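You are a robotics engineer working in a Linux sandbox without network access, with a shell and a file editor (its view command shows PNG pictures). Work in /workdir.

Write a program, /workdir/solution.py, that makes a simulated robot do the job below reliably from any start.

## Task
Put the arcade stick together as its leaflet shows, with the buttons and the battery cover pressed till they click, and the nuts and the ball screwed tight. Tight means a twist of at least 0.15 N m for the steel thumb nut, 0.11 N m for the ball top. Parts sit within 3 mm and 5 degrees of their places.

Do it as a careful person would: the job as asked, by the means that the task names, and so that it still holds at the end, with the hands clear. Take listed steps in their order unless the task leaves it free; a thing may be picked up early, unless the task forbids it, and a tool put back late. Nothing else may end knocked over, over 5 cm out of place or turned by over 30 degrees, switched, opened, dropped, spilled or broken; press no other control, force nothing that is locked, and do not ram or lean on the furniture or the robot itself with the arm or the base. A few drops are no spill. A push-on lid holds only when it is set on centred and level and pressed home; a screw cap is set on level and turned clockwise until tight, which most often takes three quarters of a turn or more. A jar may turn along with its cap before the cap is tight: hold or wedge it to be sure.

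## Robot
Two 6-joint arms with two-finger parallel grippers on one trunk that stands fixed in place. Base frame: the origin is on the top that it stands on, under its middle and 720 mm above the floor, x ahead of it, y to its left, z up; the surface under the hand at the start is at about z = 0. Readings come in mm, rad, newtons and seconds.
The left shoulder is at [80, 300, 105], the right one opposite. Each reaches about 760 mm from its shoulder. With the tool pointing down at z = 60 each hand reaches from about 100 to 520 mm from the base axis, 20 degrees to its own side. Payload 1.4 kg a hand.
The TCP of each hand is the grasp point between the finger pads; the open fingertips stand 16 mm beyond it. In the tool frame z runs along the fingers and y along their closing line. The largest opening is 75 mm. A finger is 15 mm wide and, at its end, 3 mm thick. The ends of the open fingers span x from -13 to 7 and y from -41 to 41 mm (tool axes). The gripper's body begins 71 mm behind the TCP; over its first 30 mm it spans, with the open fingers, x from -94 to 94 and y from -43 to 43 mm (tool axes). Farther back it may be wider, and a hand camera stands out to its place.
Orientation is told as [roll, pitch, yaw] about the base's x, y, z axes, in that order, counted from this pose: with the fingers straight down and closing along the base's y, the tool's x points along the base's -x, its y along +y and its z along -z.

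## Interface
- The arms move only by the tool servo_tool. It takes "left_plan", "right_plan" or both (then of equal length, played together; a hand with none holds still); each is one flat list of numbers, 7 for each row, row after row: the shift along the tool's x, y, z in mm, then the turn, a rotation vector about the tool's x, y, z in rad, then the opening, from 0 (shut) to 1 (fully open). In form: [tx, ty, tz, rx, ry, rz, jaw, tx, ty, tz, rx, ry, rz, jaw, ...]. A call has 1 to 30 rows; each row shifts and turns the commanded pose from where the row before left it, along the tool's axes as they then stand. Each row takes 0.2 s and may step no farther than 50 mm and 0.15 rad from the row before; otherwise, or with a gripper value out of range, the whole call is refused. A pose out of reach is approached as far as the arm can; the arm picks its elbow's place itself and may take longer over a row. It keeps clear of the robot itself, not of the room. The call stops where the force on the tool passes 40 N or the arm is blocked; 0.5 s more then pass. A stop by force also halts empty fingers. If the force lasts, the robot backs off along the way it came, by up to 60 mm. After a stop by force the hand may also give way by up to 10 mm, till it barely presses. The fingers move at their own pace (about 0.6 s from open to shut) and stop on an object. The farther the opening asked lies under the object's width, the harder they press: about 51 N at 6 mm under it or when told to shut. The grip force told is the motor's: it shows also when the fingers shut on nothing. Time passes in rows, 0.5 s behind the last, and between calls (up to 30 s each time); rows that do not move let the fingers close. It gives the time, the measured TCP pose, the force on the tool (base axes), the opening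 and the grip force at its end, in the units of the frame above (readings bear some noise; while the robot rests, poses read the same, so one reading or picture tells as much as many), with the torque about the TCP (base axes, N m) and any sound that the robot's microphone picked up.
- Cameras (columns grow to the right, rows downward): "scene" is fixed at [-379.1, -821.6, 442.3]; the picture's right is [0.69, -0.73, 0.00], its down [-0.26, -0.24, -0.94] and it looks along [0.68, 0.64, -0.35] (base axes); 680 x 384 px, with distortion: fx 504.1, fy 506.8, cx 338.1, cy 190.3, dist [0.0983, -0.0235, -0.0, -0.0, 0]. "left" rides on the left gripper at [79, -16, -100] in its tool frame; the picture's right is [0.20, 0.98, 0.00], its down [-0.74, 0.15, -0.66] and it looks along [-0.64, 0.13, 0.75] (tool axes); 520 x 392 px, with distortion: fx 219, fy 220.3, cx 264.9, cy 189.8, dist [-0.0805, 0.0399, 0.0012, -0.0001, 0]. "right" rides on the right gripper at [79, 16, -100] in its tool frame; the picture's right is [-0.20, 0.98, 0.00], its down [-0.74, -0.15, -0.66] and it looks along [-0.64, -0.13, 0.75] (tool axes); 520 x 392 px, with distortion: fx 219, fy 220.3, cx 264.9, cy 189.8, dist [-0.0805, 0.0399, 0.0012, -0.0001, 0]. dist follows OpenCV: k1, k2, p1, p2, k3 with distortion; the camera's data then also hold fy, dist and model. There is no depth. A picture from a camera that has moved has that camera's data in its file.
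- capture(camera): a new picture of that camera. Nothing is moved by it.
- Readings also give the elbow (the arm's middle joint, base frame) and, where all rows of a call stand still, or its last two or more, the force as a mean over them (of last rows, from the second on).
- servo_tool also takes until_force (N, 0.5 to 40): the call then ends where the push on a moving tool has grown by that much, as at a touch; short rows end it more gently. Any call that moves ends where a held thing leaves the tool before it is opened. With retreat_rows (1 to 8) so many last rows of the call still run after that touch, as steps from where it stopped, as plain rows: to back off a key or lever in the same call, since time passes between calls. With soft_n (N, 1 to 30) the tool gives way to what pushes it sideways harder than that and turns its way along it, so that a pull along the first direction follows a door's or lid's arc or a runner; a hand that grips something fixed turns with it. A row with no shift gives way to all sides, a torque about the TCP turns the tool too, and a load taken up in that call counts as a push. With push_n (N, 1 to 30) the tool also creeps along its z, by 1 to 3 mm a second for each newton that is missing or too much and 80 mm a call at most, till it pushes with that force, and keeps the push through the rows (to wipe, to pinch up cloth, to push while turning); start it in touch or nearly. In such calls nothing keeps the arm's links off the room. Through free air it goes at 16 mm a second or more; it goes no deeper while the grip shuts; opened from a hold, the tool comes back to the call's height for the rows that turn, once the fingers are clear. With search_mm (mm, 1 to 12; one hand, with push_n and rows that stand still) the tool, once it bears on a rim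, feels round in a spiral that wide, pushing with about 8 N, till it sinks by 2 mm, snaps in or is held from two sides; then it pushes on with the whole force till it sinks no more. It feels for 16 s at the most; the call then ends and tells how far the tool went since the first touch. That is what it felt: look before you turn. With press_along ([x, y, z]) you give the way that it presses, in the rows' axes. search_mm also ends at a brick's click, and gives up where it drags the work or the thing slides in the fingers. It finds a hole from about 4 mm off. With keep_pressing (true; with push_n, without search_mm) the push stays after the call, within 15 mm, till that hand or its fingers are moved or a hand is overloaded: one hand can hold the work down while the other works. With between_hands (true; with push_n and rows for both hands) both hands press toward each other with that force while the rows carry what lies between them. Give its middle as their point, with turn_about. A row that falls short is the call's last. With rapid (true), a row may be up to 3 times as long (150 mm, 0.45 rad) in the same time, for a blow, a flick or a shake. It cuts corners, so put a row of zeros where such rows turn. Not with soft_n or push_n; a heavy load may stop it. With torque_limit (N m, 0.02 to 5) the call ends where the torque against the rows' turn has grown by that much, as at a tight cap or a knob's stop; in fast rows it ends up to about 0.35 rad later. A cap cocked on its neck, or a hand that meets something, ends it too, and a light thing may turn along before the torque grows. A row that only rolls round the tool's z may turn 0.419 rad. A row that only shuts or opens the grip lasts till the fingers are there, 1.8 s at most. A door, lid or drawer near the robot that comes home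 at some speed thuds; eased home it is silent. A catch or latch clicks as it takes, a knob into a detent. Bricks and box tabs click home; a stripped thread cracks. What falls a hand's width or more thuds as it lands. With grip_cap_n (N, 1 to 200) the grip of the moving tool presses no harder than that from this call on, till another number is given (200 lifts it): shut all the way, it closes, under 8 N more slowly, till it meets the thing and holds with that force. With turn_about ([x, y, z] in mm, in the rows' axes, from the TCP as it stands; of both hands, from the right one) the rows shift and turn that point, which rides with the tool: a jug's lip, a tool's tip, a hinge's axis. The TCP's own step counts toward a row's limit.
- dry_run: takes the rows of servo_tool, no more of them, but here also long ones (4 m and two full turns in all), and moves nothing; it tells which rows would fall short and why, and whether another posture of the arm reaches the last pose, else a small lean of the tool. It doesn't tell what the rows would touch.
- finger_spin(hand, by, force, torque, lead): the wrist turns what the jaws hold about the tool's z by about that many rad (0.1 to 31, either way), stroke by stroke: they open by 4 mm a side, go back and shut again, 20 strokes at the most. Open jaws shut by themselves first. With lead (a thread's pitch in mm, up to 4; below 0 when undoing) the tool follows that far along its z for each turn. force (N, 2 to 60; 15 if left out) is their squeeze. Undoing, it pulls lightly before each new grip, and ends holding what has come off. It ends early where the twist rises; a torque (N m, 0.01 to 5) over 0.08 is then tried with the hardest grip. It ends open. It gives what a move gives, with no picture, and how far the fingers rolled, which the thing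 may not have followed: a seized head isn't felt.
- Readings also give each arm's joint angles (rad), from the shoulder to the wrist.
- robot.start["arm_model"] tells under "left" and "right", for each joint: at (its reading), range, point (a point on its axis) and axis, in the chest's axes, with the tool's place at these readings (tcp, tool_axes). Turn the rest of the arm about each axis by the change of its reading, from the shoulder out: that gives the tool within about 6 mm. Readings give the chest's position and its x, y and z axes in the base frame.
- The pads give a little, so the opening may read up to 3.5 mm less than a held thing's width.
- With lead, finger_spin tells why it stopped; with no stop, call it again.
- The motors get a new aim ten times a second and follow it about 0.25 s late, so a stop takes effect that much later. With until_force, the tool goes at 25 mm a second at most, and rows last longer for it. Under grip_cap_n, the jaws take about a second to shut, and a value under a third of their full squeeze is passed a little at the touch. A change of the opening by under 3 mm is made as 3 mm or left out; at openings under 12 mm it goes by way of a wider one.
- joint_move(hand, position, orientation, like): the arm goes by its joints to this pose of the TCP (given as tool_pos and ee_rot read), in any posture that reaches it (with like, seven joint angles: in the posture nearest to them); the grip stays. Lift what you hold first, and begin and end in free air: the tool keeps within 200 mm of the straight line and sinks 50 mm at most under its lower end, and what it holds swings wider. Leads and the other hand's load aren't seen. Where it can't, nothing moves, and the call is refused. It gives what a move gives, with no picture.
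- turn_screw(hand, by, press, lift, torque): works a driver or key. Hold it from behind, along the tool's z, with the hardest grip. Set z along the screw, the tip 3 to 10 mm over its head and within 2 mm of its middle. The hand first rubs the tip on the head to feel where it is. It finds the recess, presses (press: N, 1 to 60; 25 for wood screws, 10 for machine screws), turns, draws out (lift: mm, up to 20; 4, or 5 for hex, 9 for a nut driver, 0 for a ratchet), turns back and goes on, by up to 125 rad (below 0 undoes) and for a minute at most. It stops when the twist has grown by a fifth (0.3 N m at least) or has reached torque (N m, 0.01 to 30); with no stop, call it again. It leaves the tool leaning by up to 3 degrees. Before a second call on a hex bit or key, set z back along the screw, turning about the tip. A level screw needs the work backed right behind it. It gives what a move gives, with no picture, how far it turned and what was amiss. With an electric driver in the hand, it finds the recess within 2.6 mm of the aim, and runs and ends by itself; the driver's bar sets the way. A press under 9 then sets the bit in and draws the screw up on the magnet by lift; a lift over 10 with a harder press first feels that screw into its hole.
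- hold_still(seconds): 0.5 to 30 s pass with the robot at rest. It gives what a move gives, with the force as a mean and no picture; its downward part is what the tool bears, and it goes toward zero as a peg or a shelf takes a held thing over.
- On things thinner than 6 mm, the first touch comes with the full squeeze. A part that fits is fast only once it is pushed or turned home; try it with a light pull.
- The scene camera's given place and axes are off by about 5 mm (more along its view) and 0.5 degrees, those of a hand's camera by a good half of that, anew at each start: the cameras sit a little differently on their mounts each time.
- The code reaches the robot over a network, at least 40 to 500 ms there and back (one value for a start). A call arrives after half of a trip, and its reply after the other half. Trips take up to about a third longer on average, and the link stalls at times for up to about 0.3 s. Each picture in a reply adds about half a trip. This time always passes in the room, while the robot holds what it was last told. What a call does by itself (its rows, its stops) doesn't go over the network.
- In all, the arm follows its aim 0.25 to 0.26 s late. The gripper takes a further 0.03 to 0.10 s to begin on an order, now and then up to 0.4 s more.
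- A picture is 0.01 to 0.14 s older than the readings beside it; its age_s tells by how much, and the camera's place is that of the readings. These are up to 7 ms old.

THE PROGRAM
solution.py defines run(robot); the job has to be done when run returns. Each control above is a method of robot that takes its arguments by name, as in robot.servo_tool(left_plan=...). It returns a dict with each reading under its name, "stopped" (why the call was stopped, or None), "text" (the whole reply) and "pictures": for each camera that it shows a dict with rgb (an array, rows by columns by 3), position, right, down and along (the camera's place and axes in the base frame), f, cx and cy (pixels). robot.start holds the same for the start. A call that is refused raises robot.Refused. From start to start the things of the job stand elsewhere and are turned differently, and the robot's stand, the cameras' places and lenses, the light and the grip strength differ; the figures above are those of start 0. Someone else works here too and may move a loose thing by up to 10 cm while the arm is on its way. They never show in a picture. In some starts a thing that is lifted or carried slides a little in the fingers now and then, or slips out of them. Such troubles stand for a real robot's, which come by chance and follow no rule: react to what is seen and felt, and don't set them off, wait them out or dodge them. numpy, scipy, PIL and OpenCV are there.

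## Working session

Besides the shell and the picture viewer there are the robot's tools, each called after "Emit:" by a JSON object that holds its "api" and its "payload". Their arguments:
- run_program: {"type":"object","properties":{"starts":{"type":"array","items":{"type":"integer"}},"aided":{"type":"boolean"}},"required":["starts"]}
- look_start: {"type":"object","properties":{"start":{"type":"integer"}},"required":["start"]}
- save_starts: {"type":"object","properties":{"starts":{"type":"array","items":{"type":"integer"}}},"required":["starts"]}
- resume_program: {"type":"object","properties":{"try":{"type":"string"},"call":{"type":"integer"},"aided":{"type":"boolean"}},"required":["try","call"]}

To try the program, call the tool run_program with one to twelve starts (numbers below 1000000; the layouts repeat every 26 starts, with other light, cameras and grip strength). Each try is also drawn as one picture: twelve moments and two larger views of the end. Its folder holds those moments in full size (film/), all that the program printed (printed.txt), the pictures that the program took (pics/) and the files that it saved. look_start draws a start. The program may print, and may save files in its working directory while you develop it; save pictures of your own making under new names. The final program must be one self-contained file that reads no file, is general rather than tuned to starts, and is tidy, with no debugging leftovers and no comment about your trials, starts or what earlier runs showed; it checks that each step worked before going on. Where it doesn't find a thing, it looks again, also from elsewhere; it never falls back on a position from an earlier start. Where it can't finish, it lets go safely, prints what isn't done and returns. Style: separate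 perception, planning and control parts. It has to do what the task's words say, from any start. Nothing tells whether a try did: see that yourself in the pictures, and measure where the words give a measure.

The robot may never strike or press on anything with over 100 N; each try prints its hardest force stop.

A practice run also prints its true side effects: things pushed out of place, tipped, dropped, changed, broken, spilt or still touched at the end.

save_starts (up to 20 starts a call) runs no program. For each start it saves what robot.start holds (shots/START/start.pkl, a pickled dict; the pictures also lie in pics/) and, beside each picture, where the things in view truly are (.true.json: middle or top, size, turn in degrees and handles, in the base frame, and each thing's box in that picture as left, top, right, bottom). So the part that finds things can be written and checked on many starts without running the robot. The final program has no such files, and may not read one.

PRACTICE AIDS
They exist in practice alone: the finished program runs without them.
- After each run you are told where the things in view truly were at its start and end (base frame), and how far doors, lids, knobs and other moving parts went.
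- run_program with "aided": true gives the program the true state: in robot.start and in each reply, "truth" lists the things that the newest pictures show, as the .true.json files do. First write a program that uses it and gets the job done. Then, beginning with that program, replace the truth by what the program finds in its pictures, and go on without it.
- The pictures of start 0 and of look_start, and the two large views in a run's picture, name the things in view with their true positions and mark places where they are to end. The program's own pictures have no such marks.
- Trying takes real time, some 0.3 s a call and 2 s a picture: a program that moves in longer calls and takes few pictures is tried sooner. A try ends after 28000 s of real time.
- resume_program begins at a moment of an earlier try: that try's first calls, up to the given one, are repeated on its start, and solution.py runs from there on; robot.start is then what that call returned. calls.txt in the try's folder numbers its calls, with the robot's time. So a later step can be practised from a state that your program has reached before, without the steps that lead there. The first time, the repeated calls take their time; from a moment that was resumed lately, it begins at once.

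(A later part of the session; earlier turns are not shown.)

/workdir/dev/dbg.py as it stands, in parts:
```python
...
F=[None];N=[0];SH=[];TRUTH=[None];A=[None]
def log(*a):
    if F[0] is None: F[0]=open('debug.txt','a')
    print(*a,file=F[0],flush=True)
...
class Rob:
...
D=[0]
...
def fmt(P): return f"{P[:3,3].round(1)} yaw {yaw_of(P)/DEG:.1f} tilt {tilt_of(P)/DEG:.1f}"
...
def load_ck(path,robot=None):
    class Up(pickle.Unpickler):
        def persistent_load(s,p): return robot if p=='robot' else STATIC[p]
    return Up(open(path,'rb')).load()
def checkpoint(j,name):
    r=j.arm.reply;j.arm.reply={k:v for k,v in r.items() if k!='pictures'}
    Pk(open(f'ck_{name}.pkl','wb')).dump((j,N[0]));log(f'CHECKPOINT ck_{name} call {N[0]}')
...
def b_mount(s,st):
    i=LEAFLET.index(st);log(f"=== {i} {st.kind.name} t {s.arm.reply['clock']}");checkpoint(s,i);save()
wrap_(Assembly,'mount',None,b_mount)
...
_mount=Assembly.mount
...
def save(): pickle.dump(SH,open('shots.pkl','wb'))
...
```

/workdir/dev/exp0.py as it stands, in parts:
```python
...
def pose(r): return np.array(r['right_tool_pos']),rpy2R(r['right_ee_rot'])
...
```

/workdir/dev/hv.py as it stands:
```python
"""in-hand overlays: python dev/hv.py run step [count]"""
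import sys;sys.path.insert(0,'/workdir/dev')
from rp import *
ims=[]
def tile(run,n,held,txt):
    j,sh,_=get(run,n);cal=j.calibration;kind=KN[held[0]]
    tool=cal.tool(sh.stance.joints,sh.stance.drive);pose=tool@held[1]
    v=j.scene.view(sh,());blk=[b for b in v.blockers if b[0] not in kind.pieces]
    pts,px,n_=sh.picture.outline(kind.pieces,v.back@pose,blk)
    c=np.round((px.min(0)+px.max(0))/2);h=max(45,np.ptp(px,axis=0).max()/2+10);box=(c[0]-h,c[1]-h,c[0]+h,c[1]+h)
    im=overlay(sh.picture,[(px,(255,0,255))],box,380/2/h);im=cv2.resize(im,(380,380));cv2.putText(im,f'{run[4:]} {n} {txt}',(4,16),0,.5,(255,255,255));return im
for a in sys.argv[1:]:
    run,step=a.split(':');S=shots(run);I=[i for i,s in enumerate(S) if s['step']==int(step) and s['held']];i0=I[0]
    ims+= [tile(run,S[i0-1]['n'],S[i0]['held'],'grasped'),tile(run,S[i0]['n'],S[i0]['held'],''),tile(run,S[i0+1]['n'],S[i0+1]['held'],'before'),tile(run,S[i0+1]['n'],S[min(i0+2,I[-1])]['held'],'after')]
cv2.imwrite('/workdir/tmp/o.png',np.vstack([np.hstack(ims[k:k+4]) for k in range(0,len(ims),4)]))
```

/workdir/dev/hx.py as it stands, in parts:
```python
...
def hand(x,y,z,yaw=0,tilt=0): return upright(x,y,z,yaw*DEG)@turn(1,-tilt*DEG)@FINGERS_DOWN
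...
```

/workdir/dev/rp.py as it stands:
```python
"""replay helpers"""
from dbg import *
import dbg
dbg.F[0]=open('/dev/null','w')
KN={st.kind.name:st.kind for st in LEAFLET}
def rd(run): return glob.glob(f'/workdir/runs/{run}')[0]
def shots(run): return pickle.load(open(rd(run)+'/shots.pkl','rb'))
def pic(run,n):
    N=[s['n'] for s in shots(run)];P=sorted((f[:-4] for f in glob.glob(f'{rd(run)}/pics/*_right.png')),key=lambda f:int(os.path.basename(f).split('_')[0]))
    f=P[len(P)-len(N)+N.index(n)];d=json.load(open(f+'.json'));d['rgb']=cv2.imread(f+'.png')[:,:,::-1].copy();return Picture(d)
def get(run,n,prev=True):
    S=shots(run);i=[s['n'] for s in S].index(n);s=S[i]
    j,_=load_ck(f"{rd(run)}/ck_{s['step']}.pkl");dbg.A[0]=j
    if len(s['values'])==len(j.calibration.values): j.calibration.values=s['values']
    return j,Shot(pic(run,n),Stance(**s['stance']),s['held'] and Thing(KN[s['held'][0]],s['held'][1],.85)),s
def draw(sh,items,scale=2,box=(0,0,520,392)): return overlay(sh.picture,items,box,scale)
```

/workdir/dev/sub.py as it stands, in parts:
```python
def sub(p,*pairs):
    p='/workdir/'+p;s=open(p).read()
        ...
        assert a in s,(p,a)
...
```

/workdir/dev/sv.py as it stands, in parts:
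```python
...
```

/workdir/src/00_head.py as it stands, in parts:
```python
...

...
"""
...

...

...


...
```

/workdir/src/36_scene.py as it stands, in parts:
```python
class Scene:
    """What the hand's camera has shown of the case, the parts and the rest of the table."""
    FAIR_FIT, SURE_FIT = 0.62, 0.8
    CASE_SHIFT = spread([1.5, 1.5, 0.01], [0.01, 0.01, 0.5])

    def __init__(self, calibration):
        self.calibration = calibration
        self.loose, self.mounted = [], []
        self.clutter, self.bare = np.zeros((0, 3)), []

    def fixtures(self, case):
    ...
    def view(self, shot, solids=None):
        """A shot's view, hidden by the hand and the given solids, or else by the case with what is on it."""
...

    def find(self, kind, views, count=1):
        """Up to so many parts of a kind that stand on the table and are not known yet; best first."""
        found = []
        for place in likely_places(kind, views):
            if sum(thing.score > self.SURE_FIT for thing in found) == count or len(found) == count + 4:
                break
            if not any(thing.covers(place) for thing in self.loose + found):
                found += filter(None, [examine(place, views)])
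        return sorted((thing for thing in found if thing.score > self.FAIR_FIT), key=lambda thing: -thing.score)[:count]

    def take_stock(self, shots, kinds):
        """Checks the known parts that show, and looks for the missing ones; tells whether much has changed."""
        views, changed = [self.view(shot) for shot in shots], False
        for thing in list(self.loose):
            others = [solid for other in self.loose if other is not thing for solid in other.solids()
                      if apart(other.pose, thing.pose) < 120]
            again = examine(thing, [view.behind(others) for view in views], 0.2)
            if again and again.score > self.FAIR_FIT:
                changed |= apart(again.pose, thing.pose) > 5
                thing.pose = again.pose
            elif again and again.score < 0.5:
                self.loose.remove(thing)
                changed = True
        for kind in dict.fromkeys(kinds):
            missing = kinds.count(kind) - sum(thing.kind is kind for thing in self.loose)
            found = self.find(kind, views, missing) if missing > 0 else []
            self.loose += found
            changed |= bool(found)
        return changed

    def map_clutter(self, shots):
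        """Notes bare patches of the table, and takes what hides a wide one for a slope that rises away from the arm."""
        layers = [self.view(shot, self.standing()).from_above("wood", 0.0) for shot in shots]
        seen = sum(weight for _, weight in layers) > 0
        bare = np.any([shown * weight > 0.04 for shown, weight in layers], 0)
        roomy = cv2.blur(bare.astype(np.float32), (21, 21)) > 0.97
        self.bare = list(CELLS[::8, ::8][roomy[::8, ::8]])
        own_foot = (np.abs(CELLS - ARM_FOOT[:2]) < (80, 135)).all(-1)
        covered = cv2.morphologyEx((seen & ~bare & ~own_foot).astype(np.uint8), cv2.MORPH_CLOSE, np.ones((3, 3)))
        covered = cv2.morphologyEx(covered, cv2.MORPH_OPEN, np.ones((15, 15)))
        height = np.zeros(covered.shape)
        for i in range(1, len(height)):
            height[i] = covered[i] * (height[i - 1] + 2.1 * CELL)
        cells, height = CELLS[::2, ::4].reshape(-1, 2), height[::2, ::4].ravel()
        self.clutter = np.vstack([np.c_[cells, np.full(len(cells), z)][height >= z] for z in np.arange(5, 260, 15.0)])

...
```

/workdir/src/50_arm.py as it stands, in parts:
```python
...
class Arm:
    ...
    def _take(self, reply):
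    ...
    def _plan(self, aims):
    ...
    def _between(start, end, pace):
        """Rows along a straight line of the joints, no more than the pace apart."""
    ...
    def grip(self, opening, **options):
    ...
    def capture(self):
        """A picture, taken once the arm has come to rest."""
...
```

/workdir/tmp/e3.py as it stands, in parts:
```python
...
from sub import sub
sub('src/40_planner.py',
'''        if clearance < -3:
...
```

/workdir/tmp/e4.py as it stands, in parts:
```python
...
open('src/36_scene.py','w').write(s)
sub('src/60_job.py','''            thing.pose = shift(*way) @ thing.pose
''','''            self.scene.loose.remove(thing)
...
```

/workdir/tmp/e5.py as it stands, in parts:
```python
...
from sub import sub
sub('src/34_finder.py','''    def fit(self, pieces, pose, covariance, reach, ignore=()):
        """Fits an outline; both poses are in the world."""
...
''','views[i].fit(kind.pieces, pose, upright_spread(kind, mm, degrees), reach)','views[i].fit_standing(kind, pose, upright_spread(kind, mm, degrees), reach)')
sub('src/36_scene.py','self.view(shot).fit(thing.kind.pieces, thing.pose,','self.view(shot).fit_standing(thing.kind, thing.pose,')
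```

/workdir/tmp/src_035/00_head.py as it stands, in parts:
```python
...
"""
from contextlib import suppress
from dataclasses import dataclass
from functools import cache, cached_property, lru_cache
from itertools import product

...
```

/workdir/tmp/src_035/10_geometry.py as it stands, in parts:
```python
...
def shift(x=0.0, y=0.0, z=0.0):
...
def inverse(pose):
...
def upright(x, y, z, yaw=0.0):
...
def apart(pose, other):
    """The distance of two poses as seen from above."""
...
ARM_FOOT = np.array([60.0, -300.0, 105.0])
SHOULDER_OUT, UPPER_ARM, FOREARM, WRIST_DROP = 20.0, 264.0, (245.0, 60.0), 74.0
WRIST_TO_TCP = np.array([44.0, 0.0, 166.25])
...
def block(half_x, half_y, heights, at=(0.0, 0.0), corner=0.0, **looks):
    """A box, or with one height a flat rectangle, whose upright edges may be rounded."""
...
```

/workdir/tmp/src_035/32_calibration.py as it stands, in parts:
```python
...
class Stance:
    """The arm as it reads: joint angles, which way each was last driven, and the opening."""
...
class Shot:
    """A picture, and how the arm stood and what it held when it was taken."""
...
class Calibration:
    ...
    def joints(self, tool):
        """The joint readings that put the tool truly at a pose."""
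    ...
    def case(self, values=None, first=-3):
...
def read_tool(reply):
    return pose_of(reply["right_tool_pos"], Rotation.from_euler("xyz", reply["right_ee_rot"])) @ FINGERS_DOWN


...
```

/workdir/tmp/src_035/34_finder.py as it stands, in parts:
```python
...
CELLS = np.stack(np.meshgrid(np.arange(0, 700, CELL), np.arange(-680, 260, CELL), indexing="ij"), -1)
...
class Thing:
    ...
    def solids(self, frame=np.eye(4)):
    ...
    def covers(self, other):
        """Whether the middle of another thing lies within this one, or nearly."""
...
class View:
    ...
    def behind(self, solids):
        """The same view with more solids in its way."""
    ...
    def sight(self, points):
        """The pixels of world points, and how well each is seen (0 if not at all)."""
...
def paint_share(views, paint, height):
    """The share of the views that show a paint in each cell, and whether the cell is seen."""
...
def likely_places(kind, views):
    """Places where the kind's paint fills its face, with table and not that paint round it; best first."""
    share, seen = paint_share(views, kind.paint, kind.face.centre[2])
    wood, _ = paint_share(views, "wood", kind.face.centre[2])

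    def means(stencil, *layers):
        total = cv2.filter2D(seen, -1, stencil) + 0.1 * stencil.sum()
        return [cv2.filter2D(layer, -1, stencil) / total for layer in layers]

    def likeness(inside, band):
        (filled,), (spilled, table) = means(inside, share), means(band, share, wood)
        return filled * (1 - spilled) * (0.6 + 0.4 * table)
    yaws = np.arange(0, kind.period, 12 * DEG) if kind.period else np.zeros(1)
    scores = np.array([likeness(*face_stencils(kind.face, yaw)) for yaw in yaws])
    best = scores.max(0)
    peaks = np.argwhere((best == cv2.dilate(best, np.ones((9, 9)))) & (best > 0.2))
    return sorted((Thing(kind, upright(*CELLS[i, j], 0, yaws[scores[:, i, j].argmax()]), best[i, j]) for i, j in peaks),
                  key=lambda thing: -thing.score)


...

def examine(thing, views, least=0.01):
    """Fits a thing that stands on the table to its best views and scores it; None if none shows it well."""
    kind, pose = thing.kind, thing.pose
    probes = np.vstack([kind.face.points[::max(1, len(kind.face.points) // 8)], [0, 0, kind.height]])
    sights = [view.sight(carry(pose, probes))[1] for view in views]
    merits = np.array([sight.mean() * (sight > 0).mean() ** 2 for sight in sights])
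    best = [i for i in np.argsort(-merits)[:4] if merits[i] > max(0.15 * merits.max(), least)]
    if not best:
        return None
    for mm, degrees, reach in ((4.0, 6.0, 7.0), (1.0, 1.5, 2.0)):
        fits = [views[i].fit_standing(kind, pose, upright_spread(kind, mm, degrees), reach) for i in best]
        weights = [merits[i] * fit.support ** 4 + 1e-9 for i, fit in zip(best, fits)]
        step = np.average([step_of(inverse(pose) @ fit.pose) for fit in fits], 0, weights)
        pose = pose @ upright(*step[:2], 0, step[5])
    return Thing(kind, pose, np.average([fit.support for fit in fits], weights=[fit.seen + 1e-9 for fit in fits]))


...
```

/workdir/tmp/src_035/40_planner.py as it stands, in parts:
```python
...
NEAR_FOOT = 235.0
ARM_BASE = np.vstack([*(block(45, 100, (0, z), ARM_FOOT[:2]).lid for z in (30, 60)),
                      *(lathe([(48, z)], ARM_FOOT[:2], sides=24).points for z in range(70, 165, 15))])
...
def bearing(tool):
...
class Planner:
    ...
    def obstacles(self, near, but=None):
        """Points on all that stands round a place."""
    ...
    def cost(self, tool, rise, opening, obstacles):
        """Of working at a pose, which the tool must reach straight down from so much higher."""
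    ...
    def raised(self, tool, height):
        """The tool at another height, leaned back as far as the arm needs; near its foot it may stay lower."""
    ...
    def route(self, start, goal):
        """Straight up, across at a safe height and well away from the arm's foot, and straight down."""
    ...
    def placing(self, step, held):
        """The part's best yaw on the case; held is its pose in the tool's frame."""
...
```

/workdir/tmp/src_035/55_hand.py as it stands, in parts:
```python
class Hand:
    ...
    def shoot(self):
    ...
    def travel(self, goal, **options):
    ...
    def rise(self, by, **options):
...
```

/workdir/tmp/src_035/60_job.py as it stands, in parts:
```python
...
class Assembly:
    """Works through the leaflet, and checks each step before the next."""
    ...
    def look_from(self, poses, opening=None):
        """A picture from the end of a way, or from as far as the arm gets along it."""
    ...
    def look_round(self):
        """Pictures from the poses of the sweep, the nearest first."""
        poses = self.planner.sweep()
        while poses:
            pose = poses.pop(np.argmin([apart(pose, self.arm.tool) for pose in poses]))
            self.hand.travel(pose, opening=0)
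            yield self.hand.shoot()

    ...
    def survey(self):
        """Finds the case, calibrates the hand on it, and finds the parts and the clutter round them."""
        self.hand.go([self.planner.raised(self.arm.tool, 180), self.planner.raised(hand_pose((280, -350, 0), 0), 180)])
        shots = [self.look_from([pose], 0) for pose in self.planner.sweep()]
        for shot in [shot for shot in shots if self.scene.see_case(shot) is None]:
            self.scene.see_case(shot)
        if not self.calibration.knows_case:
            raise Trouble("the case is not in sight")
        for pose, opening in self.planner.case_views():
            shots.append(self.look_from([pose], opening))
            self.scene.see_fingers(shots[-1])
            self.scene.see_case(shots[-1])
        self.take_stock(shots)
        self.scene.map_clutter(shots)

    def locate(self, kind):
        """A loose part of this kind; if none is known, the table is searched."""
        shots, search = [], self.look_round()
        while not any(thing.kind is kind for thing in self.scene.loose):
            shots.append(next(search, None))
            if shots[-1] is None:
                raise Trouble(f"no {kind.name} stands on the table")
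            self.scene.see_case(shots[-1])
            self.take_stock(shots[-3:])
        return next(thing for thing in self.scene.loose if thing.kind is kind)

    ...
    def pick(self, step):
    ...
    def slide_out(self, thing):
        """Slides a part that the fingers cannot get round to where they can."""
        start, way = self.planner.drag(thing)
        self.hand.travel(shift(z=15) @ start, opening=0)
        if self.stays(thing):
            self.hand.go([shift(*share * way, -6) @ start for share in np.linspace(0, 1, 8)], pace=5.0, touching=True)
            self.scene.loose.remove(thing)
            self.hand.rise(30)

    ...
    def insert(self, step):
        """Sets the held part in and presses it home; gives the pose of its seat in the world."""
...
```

```bash
cd /workdir && python - <<'E'
import sys;sys.path.insert(0,'dev')
from sub import sub
sub('src/34_finder.py','''def examine(thing, views, least=0.01):
    """Fits a thing that stands on the table to its best views and scores it; None if none shows it well."""''',
'''def examine(thing, views, least=0.01, share=0.0):
    """Fits a thing that stands on the table to its best views and scores it.

    Gives None if no view shows it at least that well, and such a share of it."""''',
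'''    merits = np.array([sight.mean() * (sight > 0).mean() ** 2 for sight in sights])
''','''    shown = np.mean(np.array(sights) > 0, 1)
    merits = np.mean(sights, 1) * shown ** 2 * (shown >= share)
''')
sub('src/36_scene.py','''    def find(self, kind, views, count=1):
        """Up to so many parts of a kind that stand on the table and are not known yet; best first."""
        found = []
        for place in likely_places(kind, views):
            if sum(thing.score > self.SURE_FIT for thing in found) == count or len(found) == count + 4:
                break
            if not any(thing.covers(place) for thing in self.loose + found):
                found += filter(None, [examine(place, views)])
        return sorted((thing for thing in found if thing.score > self.FAIR_FIT), key=lambda thing: -thing.score)[:count]
''','''    def among_others(self, thing, views):
        """The views, hidden also by the loose parts round a thing."""
        others = [solid for other in self.loose if other is not thing and apart(other.pose, thing.pose) < 120
                  for solid in other.solids()]
        return [view.behind(others) for view in views]

    def vacant(self, place):
        """Whether a part may lie at a place: on the arm's side of the table, and not within anything known."""
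        in_clutter = np.linalg.norm(self.clutter[:, :2] - place.pose[:2, 3], axis=1).min(initial=np.inf) < 8
        return (place.pose[1, 3] < 170 and apart(place.pose, shift(*ARM_FOOT)) < 600 and not in_clutter
                and not any(thing.covers(place) for thing in self.loose))

    def find(self, kind, views, count=1):
        """Up to so many parts of a kind that stand on the table and are not known yet; best first."""
        found, enough = [], self.FAIR_FIT if len(views) > 5 else self.SURE_FIT
        for place in filter(self.vacant, likely_places(kind, views)):
            if sum(thing.score > self.SURE_FIT for thing in found) == count or len(found) == count + 4:
                break
            if not any(thing.covers(place) for thing in found):
                found += filter(None, [examine(place, self.among_others(place, views), share=0.85)])
        return sorted((thing for thing in found if thing.score > enough), key=lambda thing: -thing.score)[:count]
''','''            others = [solid for other in self.loose if other is not thing for solid in other.solids()
                      if apart(other.pose, thing.pose) < 120]
            again = examine(thing, [view.behind(others) for view in views], 0.2)
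''','''            again = examine(thing, self.among_others(thing, views), 0.2)
''','''; tells whether much has changed."""
        views, changed = [self.view(shot) for shot in shots], False
''','''."""
        views = [self.view(shot) for shot in shots]
''','''                changed |= apart(again.pose, thing.pose) > 5
''','','''                self.loose.remove(thing)
                changed = True
''','''                self.loose.remove(thing)
''','''            found = self.find(kind, views, missing) if missing > 0 else []
            self.loose += found
            changed |= bool(found)
        return changed
''','''            if missing > 0:
                self.loose += self.find(kind, views, missing)
''')
sub('src/60_job.py','''            self.scene.loose.remove(thing)
            self.hand.rise(30)''','''            thing.pose = shift(*0.85 * way) @ thing.pose
            self.hand.rise(30)''','self.take_stock(shots[-3:])','self.take_stock(shots)','''            self.hand.travel(pose, opening=0)
            yield self.hand.shoot()''','''            yield self.look_from(self.planner.route(self.arm.tool, pose), 0)''')
E
cat > dev/t32.py <<'E'
"""survey replay on the first 18 shots of runs; compares with the checkpoint's things"""
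import sys;sys.path.insert(0,'/workdir/dev')
from rp import *
for d in sorted(sum((glob.glob('/workdir/runs/'+p) for p in sys.argv[1:]),[])):
    run=os.path.basename(d);S=shots(run)[:18];j,_=load_ck(d+'/ck_0.pkl');dbg.A[0]=j;old=j.scene.loose;j.scene.loose=[];j.scene.clutter=np.zeros((0,3))
    sh=[Shot(pic(run,s['n']),Stance(**s['stance'])) for s in S];t0=time.time();j.take_stock(sh)
    print(run,len(old),len(j.scene.loose),'%.0fs'%(time.time()-t0),'min %.2f'%min(t.score for t in j.scene.loose),'lost',[(t.kind.name,t.pose[:2,3].round()) for t in old if not any(u.kind is t.kind and apart(u.pose,t.pose)<4 for u in j.scene.loose)],'new',[(t.kind.name,t.pose[:2,3].round(),round(t.score,2)) for t in j.scene.loose if not any(u.kind is t.kind and apart(u.pose,t.pose)<4 for u in old)])
E
export OMP_NUM_THREADS=1; (python dev/t32.py '035_*' > tmp/h1.txt 2>&1 & python dev/t32.py '030_*' '032_*' > tmp/h2.txt 2>&1; wait); cat tmp/h1.txt tmp/h2.txt
```

```text
035_start27 15 15 8s min 0.89 lost [] new []
035_start29 16 16 7s min 0.83 lost [] new []
035_start31 15 15 10s min 0.84 lost [] new []
035_start32 16 16 8s min 0.85 lost [] new []
035_start33 16 16 9s min 0.83 lost [] new []
035_start35 16 16 6s min 0.81 lost [] new []
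035_start36 16 16 6s min 0.84 lost [] new []
035_start37 16 16 7s min 0.88 lost [] new []
035_start38 16 16 8s min 0.87 lost [] new []
035_start42 16 16 8s min 0.83 lost [] new []
035_start44 15 16 8s min 0.82 lost [] new [('dust washer', array([ 97., -32.]), np.float64(0.92))]
035_start50 16 16 6s min 0.89 lost [] new []
Traceback (most recent call last):
  File "/workdir/dev/t32.py", line 5, in <module>
    run=os.path.basename(d);S=shots(run)[:18];j,_=load_ck(d+'/ck_0.pkl');dbg.A[0]=j;old=j.scene.loose;j.scene.loose=[];j.scene.clutter=np.zeros((0,3))
                              ~~~~~^^^^^
  File "/workdir/dev/rp.py", line 7, in shots
    def shots(run): return pickle.load(open(rd(run)+'/shots.pkl','rb'))
                                       ~~~~^^^^^^^^^^^^^^^^^^^^^^^^^^^
FileNotFoundError: [Errno 2] No such file or directory: '/workdir/runs/030_start1/shots.pkl'
```

```bash
cd /workdir && cat > dev/t33.py <<'E'
"""survey: margin between true and best false candidates"""
import sys;sys.path.insert(0,'/workdir/dev')
from rp import *
for d in sorted(sum((glob.glob('/workdir/runs/'+p) for p in sys.argv[1:]),[])):
    run=os.path.basename(d)
    if not os.path.exists(d+'/shots.pkl') or not os.path.exists(d+'/ck_0.pkl'): continue
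    S=shots(run)[:18];j,_=load_ck(d+'/ck_0.pkl');dbg.A[0]=j;old=j.scene.loose;j.scene.loose=[];j.scene.clutter=np.zeros((0,3))
    V=[j.scene.view(Shot(pic(run,s['n']),Stance(**s['stance']))) for s in S];out=[]
    for kind in dict.fromkeys(st.kind for st in LEAFLET):
        T=[];F=[]
        for p in list(filter(j.scene.vacant,likely_places(kind,V)))[:5]:
            t=examine(p,V,share=.85)
            if not t: continue
            near=[u for u in old if apart(u.pose,t.pose)<12]
            if any(u.kind is kind for u in near): T.append((p.score,t.score))
            else: F.append((p.score,t.score,near[0].kind.name[:5] if near else str(t.pose[:2,3].round())))
        for f in F:
            if f[1]>.62: out.append(f"{kind.name[:9]} T{np.round(T,2).tolist()} F {f[0]:.2f} {f[1]:.2f} {f[2]}")
    print(run,' | '.join(out))
E
export OMP_NUM_THREADS=1; (python dev/t33.py '035_*' > tmp/h1.txt 2>&1 & python dev/t33.py '030_*' '032_*' > tmp/h2.txt 2>&1; wait); cat tmp/h1.txt tmp/h2.txt
```

```text
035_start27 red butto T[[0.83, 0.93]] F 0.71 0.82 ball  | ball top T[[0.72, 1.0]] F 0.82 0.71 red b
035_start29 red butto T[[0.8, 0.83]] F 0.67 0.73 ball  | ball top T[[0.67, 0.95]] F 0.80 0.74 red b
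035_start31 red butto T[[0.78, 0.84]] F 0.62 0.77 ball  | ball top T[[0.63, 0.91]] F 0.77 0.73 red b
035_start32 red butto T[[0.83, 0.95]] F 0.71 0.80 ball  | red butto T[[0.83, 0.95]] F 0.35 0.64 [417. 154.]
035_start33 battery c T[[0.85, 0.99]] F 0.54 0.85 [  49. -378.] | red butto T[[0.82, 0.83]] F 0.58 0.67 ball  | ball top T[[0.6, 0.92]] F 0.80 0.75 red b
035_start35 red butto T[[0.79, 0.96]] F 0.75 0.79 ball  | ball top T[[0.75, 0.86]] F 0.78 0.76 red b
035_start36 battery c T[[0.86, 1.0]] F 0.57 0.85 [  77. -375.] | red butto T[[0.83, 0.84]] F 0.65 0.78 ball  | ball top T[[0.64, 0.99]] F 0.82 0.79 red b
035_start37 red butto T[[0.81, 0.88]] F 0.63 0.75 ball  | ball top T[[0.63, 0.99]] F 0.82 0.72 red b
035_start38 red butto T[[0.84, 0.9]] F 0.71 0.75 ball  | ball top T[[0.71, 0.94]] F 0.82 0.69 red b
035_start42 red butto T[[0.8, 0.84]] F 0.62 0.75 ball  | ball top T[[0.61, 0.99]] F 0.79 0.81 red b
035_start44 red butto T[[0.82, 0.9]] F 0.71 0.80 ball  | ball top T[[0.71, 0.94]] F 0.80 0.75 red b
035_start50 red butto T[[0.81, 0.93]] F 0.64 0.69 ball  | ball top T[[0.64, 1.0]] F 0.80 0.90 red b
030_start13 battery c T[[0.85, 0.99]] F 0.56 0.84 [  69. -375.] | red butto T[[0.81, 0.88]] F 0.62 0.72 ball  | ball top T[[0.61, 0.96]] F 0.81 0.79 red b
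030_start14 red butto T[[0.83, 0.83]] F 0.68 0.75 ball  | ball top T[[0.69, 0.99]] F 0.82 0.74 red b
030_start2 red butto T[[0.83, 0.94]] F 0.53 0.75 ball  | ball top T[[0.54, 0.91]] F 0.82 0.80 red b
030_start4 red butto T[[0.83, 0.87]] F 0.67 0.78 ball  | ball top T[[0.66, 0.98]] F 0.81 0.72 red b
030_start8 battery c T[[0.86, 0.98]] F 0.56 0.86 [  66. -376.] | red butto T[[0.83, 0.85]] F 0.64 0.73 ball  | ball top T[[0.65, 0.81]] F 0.82 0.70 red b
032_start1 red butto T[[0.82, 0.91]] F 0.70 0.80 ball  | ball top T[[0.71, 1.0]] F 0.83 0.82 red b
032_start10 red butto T[[0.64, 0.76]] F 0.82 0.75 ball  | ball top T[[0.81, 0.72]] F 0.64 0.99 red b
032_start12 red butto T[[0.83, 0.83]] F 0.70 0.78 ball  | ball top T[[0.71, 0.97]] F 0.82 0.71 red b
032_start16 red butto T[[0.8, 0.8]] F 0.62 0.78 ball  | ball top T[[0.62, 0.89]] F 0.78 0.70 red b
032_start18 red butto T[[0.85, 0.86]] F 0.72 0.81 ball  | ball top T[[0.72, 1.0]] F 0.83 0.75 red b
032_start2 red butto T[[0.83, 0.95]] F 0.53 0.69 ball  | ball top T[[0.53, 0.93]] F 0.83 0.83 red b
032_start24 red butto T[[0.81, 0.92]] F 0.65 0.71 ball  | ball top T[[0.64, 1.0]] F 0.80 0.89 red b
032_start3 red butto T[[0.8, 0.85]] F 0.65 0.76 ball  | ball top T[[0.65, 0.99]] F 0.81 0.70 red b
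```

```bash
cd /workdir && python - <<'E'
import sys,re;sys.path.insert(0,'dev')
from sub import sub
s=open('src/36_scene.py').read()
a=s.index('    def vacant(');b=s.index('    def map_clutter')
s=s[:a]+'''    def vacant(self, place):
        """Whether a part may lie at a place: on the arm's side of the table, and not within anything known."""
        spot = place.pose[:2, 3]
        in_clutter = np.linalg.norm(self.clutter[:, :2] - spot, axis=1).min(initial=np.inf) < 8
        return (spot[1] < 170 and np.linalg.norm(spot - ARM_FOOT[:2]) < 600 and not in_clutter
                and (np.abs(spot - ARM_FOOT[:2]) > FOOT_PLATE).any()
                and not any(thing.covers(place) for thing in self.loose))

    def take_stock(self, shots, kinds):
        """Checks the known parts that show, and looks for the missing ones; of look-alikes the best fit wins."""
        views = [self.view(shot) for shot in shots]
        for thing in list(self.loose):
            again = examine(thing, self.among_others(thing, views), 0.2)
            if again and again.score > self.FAIR_FIT:
                thing.pose = again.pose
            elif again and again.score < 0.5:
                self.loose.remove(thing)
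        missing = Counter(kinds) - Counter(thing.kind for thing in self.loose)
        found = [examine(place, self.among_others(place, views), share=0.85) for kind, count in missing.items()
                 for place in list(filter(self.vacant, likely_places(kind, views)))[:count + 2]]
        for thing in sorted(filter(None, found), key=lambda thing: -thing.score):
            if thing.score > self.GOOD_FIT and missing[thing.kind] and self.vacant(thing):
                missing[thing.kind] -= 1
                self.loose.append(thing)

'''+s[b:]
open('src/36_scene.py','w').write(s)
sub('src/36_scene.py','FAIR_FIT, SURE_FIT = 0.62, 0.8','FAIR_FIT, GOOD_FIT = 0.62, 0.73','own_foot = (np.abs(CELLS - ARM_FOOT[:2]) < (80, 135)).all(-1)','own_foot = (np.abs(CELLS - ARM_FOOT[:2]) < FOOT_PLATE + 35).all(-1)')
sub('src/00_head.py','from contextlib','from collections import Counter\nfrom contextlib')
sub('src/10_geometry.py','SHOULDER_OUT, UPPER','FOOT_PLATE = np.array([45.0, 100.0])    # half its length and width\nSHOULDER_OUT, UPPER')
sub('src/40_planner.py','block(45, 100, (0, z)','block(*FOOT_PLATE, (0, z)')
sub('src/34_finder.py','(best > 0.2))','(best > 0.3))')
E
sed -i "s/^    run=os.path.basename(d);S=/    if not os.path.exists(d+'\/shots.pkl') or not os.path.exists(d+'\/ck_0.pkl'): continue\n&/" dev/t32.py
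export OMP_NUM_THREADS=1; (python dev/t32.py '035_*' > tmp/h1.txt 2>&1 & python dev/t32.py '030_*' '032_*' > tmp/h2.txt 2>&1; wait); cat tmp/h1.txt tmp/h2.txt;  (python dev/t11.py 1 2 6 10 12 > tmp/h1.txt 2>&1 & python dev/t11.py 13 17 20 23 24 25 > tmp/h2.txt 2>&1; wait); cat tmp/h1.txt tmp/h2.txt
```

```text
035_start27 15 14 12s min 0.89 lost [('joystick unit', array([ 426., -161.]))] new []
035_start29 16 16 9s min 0.83 lost [] new []
035_start31 15 15 11s min 0.84 lost [] new []
035_start32 16 16 10s min 0.85 lost [] new []
035_start33 16 16 10s min 0.83 lost [] new []
035_start35 16 16 10s min 0.81 lost [] new []
035_start36 16 16 9s min 0.84 lost [] new []
035_start37 16 16 8s min 0.88 lost [] new []
035_start38 16 16 7s min 0.87 lost [] new []
035_start42 16 16 9s min 0.83 lost [] new []
035_start44 15 15 8s min 0.82 lost [] new []
035_start50 16 16 9s min 0.89 lost [] new []
030_start13 16 16 12s min 0.82 lost [] new []
030_start14 16 16 12s min 0.83 lost [] new []
030_start2 16 16 12s min 0.87 lost [] new []
030_start4 16 16 10s min 0.87 lost [] new []
030_start8 16 16 10s min 0.79 lost [] new []
032_start1 16 16 9s min 0.87 lost [] new []
032_start10 16 16 8s min 0.75 lost [('red button', array([467.,   8.])), ('ball top', array([ 352., -379.]))] new [('ball top', array([469.,   9.]), np.float64(0.99)), ('red button', array([ 352., -379.]), np.float64(0.75))]
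032_start12 16 16 8s min 0.83 lost [] new []
032_start16 16 16 7s min 0.80 lost [] new []
032_start18 16 16 8s min 0.86 lost [] new []
032_start2 16 16 9s min 0.87 lost [] new []
032_start24 16 16 8s min 0.81 lost [] new []
032_start3 16 16 8s min 0.85 lost [] new []
Traceback (most recent call last):
  File "/workdir/dev/t11.py", line 1, in <module>
    from sv import *
  File "/workdir/dev/sv.py", line 6, in <module>
    j,sh,s=get(run,n);v=j.scene.view(sh);items=[]
           ~~~^^^^^^^
  File "/workdir/dev/rp.py", line 12, in get
    S=shots(run);i=[s['n'] for s in S].index(n);s=S[i]
  File "/workdir/dev/rp.py", line 7, in shots
    def shots(run): return pickle.load(open(rd(run)+'/shots.pkl','rb'))
                                            ~~^^^^^
  File "/workdir/dev/rp.py", line 6, in rd
    def rd(run): return glob.glob(f'/workdir/runs/{run}')[0]
                        ~~~~~~~~~~~~~~~~~~~~~~~~~~~~~~~~~^^^
IndexError: list index out of range
Traceback (most recent call last):
  File "/workdir/dev/t11.py", line 1, in <module>
    from sv import *
  File "/workdir/dev/sv.py", line 6, in <module>
    j,sh,s=get(run,n);v=j.scene.view(sh);items=[]
           ~~~^^^^^^^
  File "/workdir/dev/rp.py", line 12, in get
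    S=shots(run);i=[s['n'] for s in S].index(n);s=S[i]
  File "/workdir/dev/rp.py", line 7, in shots
    def shots(run): return pickle.load(open(rd(run)+'/shots.pkl','rb'))
                                            ~~^^^^^
  File "/workdir/dev/rp.py", line 6, in rd
    def rd(run): return glob.glob(f'/workdir/runs/{run}')[0]
                        ~~~~~~~~~~~~~~~~~~~~~~~~~~~~~~~~~^^^
IndexError: list index out of range
```

```bash
cd /workdir && mv dev/sv.py dev/ov.py; cat > tmp/c2.py <<'E'
import sys;sys.path.insert(0,'/workdir/dev')
from rp import *
run=sys.argv[1];d=rd(run);kind=KN[sys.argv[2]]
S=shots(run)[:18];j,_=load_ck(d+'/ck_0.pkl');dbg.A[0]=j;old=j.scene.loose;j.scene.loose=[];j.scene.clutter=np.zeros((0,3))
V=[j.scene.view(Shot(pic(run,s['n']),Stance(**s['stance']))) for s in S]
for p in likely_places(kind,V)[:8]:
    t=examine(p,V,share=.85);print(p.pose[:2,3],round(p.score,2),j.scene.vacant(p),t and round(t.score,2))
sh,_=paint_share(V,kind.paint,kind.face.centre[2]);cv2.imwrite('/workdir/tmp/o.png',cv2.resize((sh*255).astype(np.uint8),None,fx=3,fy=3)[::-1,::-1])
E
sed -i 's/(best > 0.3))/(best > 0.2))/' src/34_finder.py; export OMP_NUM_THREADS=1; python tmp/c2.py 035_start44 'dust washer';python tmp/c2.py 035_start27 'joystick unit'
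```

```text
[ 51. 223.] 0.65 False None
[ 207. -419.] 0.56 True 0.18
[ 198. -446.] 0.55 True 0.22
[ 0. 28.] 0.55 True 0.27
[198. 232.] 0.55 False 0.39
[180. 232.] 0.53 False 0.52
[525. 220.] 0.48 False None
[279. 259.] 0.45 False 0.22
[   0. -605.] 0.53 True None
[564. 187.] 0.5 False None
[ 273. -659.] 0.49 True 0.31
[303. 229.] 0.48 False 0.38
[ 543. -680.] 0.48 False None
[198. 223.] 0.46 False None
[   0. -653.] 0.46 True None
[   0. -680.] 0.46 True None
```

```bash
cd /workdir && python - <<'E'
import sys,re;sys.path.insert(0,'dev')
from sub import sub
sub('src/36_scene.py','''        found = [examine(place, self.among_others(place, views), share=0.85) for kind, count in missing.items()
                 for place in list(filter(self.vacant, likely_places(kind, views)))[:count + 2]]
        for thing in sorted(filter(None, found), key=lambda thing: -thing.score):
''','''        found = [thing for kind, count in missing.items() for thing in islice(self.candidates(kind, views), count + 4)]
        for thing in sorted(found, key=lambda thing: -thing.score):
''','''    def take_stock(self, shots, kinds):''','''    def candidates(self, kind, views):
        """What shows whole and might be a part of a kind that stands on the table; the likeliest first."""
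        places = filter(self.vacant, likely_places(kind, views))
        return filter(None, (examine(place, self.among_others(place, views), share=0.85) for place in places))

    def take_stock(self, shots, kinds):''')
sub('src/00_head.py','import product','import islice, product')
E
export OMP_NUM_THREADS=1; (python dev/t32.py '035_*' > tmp/h1.txt 2>&1 & python dev/t32.py '030_*' '032_*' > tmp/h2.txt 2>&1; wait); cat tmp/h1.txt tmp/h2.txt | cut -c1-200
```

```text
035_start27 15 15 11s min 0.89 lost [] new []
035_start29 16 16 11s min 0.83 lost [] new []
035_start31 15 15 9s min 0.84 lost [] new []
035_start32 16 16 11s min 0.85 lost [] new []
035_start33 16 16 12s min 0.83 lost [] new []
035_start35 16 16 12s min 0.81 lost [] new []
035_start36 16 16 10s min 0.84 lost [] new []
035_start37 16 16 12s min 0.88 lost [] new []
035_start38 16 16 13s min 0.87 lost [] new []
035_start42 16 16 12s min 0.83 lost [] new []
035_start44 15 16 9s min 0.82 lost [] new [('dust washer', array([ 97., -32.]), np.float64(0.92))]
035_start50 16 16 10s min 0.89 lost [] new []
030_start13 16 16 12s min 0.82 lost [] new []
030_start14 16 16 8s min 0.83 lost [] new []
030_start2 16 16 9s min 0.87 lost [] new []
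030_start4 16 16 12s min 0.87 lost [] new []
030_start8 16 16 12s min 0.79 lost [] new []
032_start1 16 16 11s min 0.87 lost [] new []
032_start10 16 16 10s min 0.75 lost [('red button', array([467.,   8.])), ('ball top', array([ 352., -379.]))] new [('ball top', array([469.,   9.]), np.float64(0.99)), ('red button', array([ 352., -3
032_start12 16 16 13s min 0.83 lost [] new []
032_start16 16 16 12s min 0.80 lost [] new []
032_start18 16 16 12s min 0.86 lost [] new []
032_start2 16 16 12s min 0.87 lost [] new []
032_start24 16 16 11s min 0.81 lost [] new []
032_start3 16 16 12s min 0.85 lost [] new []
```

```bash
cd /workdir && cat > dev/t34.py <<'E'
"""single-view finds with the true part declared absent (kept as a blocker): every find is false"""
import sys;sys.path.insert(0,'/workdir/dev')
from rp import *
out=[];N=0
for run in sys.argv[2:]:
    S=shots(run)
    for s in S[18::2]:
        if s['held']: continue
        try: j,sh,_=get(run,s['n'])
        except Exception as e: continue
        v=j.scene.view(sh);N+=1
        for kind in dict.fromkeys(st.kind for st in j.todo):
            for t in islice(j.scene.candidates(kind,[v]),5):
                if t.score>.73: out.append((run,s['n'],kind.name,False,round(float(t.score),2),0,1,99,t.pose[:2,3].round().tolist(),''))
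pickle.dump(out,open(sys.argv[1],'wb'));print(N)
for o in out: print(o[:3],o[4],o[8])
E
export OMP_NUM_THREADS=1; (python dev/t34.py tmp/fp1.pkl 035_start27 035_start29 035_start31 035_start32 035_start33 035_start35 > tmp/h1.txt & python dev/t34.py tmp/fp2.pkl 035_start36 035_start37 035_start38 035_start42 035_start44 035_start50 > tmp/h2.txt; wait); cat tmp/h1.txt tmp/h2.txt
```

```text
160
('035_start27', 43, 'battery pack') 1.0 [102.0, -421.0]
('035_start27', 50, 'battery pack') 1.0 [102.0, -420.0]
('035_start27', 175, 'white button') 1.0 [253.0, -498.0]
('035_start27', 175, 'thumb nut') 0.86 [267.0, -505.0]
('035_start27', 179, 'white button') 1.0 [254.0, -497.0]
('035_start31', 39, 'white button') 0.74 [487.0, -48.0]
('035_start31', 45, 'battery pack') 1.0 [122.0, -458.0]
('035_start31', 128, 'white button') 1.0 [210.0, -455.0]
('035_start31', 128, 'thumb nut') 0.81 [216.0, -464.0]
('035_start33', 98, 'white button') 0.97 [261.0, -524.0]
('035_start33', 102, 'white button') 0.96 [260.0, -525.0]
('035_start33', 102, 'thumb nut') 0.78 [266.0, -536.0]
('035_start33', 327, 'shaft sleeve') 0.91 [410.0, -10.0]
('035_start33', 635, 'ball top') 0.84 [478.0, -94.0]
151
('035_start37', 128, 'white button') 1.0 [369.0, -538.0]
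('035_start37', 128, 'white button') 1.0 [369.0, -538.0]
('035_start37', 135, 'white button') 0.8 [350.0, -618.0]
('035_start38', 90, 'battery pack') 1.0 [145.0, -487.0]
('035_start44', 75, 'battery pack') 1.0 [120.0, -514.0]
('035_start44', 375, 'purple button') 1.0 [377.0, -457.0]
('035_start44', 379, 'purple button') 0.95 [377.0, -457.0]
('035_start44', 891, 'dust washer') 0.98 [96.0, -32.0]
('035_start50', 203, 'red button') 0.85 [422.0, -330.0]
('035_start50', 485, 'thumb nut') 0.73 [537.0, 38.0]
```

```bash
cd /workdir && python - <<'E'
import sys,re;sys.path.insert(0,'dev')
from sub import sub
sub('src/36_scene.py','return (spot[1] < 170 and','return (-600 < spot[1] < 170 and')
E
cat > dev/drop.py <<'E'
"""practice only: lets parts fall in mid-carry, to see how they land and to collect pictures of them"""
from dbg import *
import dbg
def let_fall(j,step,rng):
    hand,arm=j.hand,j.arm
    yaw=j.planner.placing(step,hand.held.pose);goal=j.calibration.case()@upright(*step.place,step.entry+20,yaw)@inverse(hand.held.pose)
    W=[j.calibration.joints(p) for p in j.planner.route(arm.tool,j.planner.raised(goal,max(TRAVEL_HEIGHT,goal[2,3])))]
    aims=[arm.aim]
    for w in W: aims+=arm._between(aims[-1],w+arm.bias,40.)
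    aims=aims[1:31];k=int(rng.integers(1,len(aims)));aims=aims[:k+2]
    P=np.array(arm._plan(aims)).reshape(-1,7);P[k:,6]=min(1,(arm.width+8)/75)
    arm._take(arm.robot.servo_tool(right_plan=P.ravel().tolist()));arm.aim=aims[-1];arm.opening=P[-1,6]*75
    if arm.reply['stopped']: arm.aim,arm.bias=arm.joints.copy(),np.zeros(6)
    hand.held=None;log('  DROPPED row',k,'of',len(W),fmt(arm.tool));return k
def go(robot,p=0.7):
    rob=Rob(robot);j=Assembly.__new__(Assembly);A[0]=j;j.__init__(rob);rng=np.random.default_rng(int(abs(robot.start['right_tool_pos'][0])*1000));D=[]
    try:
        j.survey();j.stock0=list(j.scene.loose)
        while j.todo:
            st=j.todo[0];i=LEAFLET.index(st)
            try:
                if 2<=i<=9 and rng.random()>p or i==10 and rng.random()<.3: dbg._mount(j,st)
                else:
                    log(f'=== {i} {st.kind.name}');j.pick(st);k=let_fall(j,st,rng);j.arm.grip(0);checkpoint(j,i);at=j.arm.tool;n0=len(SH)
                    j.hand.shoot()
                    for roll in (-100,-50,0,50,100):
                        pose=j.planner.raised(upright(*at[:2,3],TRAVEL_HEIGHT,bearing(at)+roll*DEG)@shift(-30)@FINGERS_DOWN,TRAVEL_HEIGHT)
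                        if j.planner.cost(pose,0,0,j.planner.obstacles(pose))<10: j.look_from(j.planner.route(j.arm.tool,pose),0)
                    T=(rob.r.capture(camera='scene').get('truth') or []);N[0]+=1
                    T=T+[t for s in SH[n0:] for t in s['truth'] or []]
                    D.append(dict(i=i,at=at,shots=[s['n'] for s in SH[n0:]],truth=T,k=k));pickle.dump(D,open('drops.pkl','wb'))
            except Trouble as t: log('  GAVEUP',t)
            j.todo.pop(0);save()
    except BaseException: log(traceback.format_exc());raise
    finally: save()
E
cat > solution.py <<'E'
import sys
sys.path.insert(0,'/workdir/dev')
import drop
def run(robot): drop.go(robot)
E
OMP_NUM_THREADS=1 python -c "
import sys;sys.path.insert(0,'dev');import drop"
```

```text
(no output)
```

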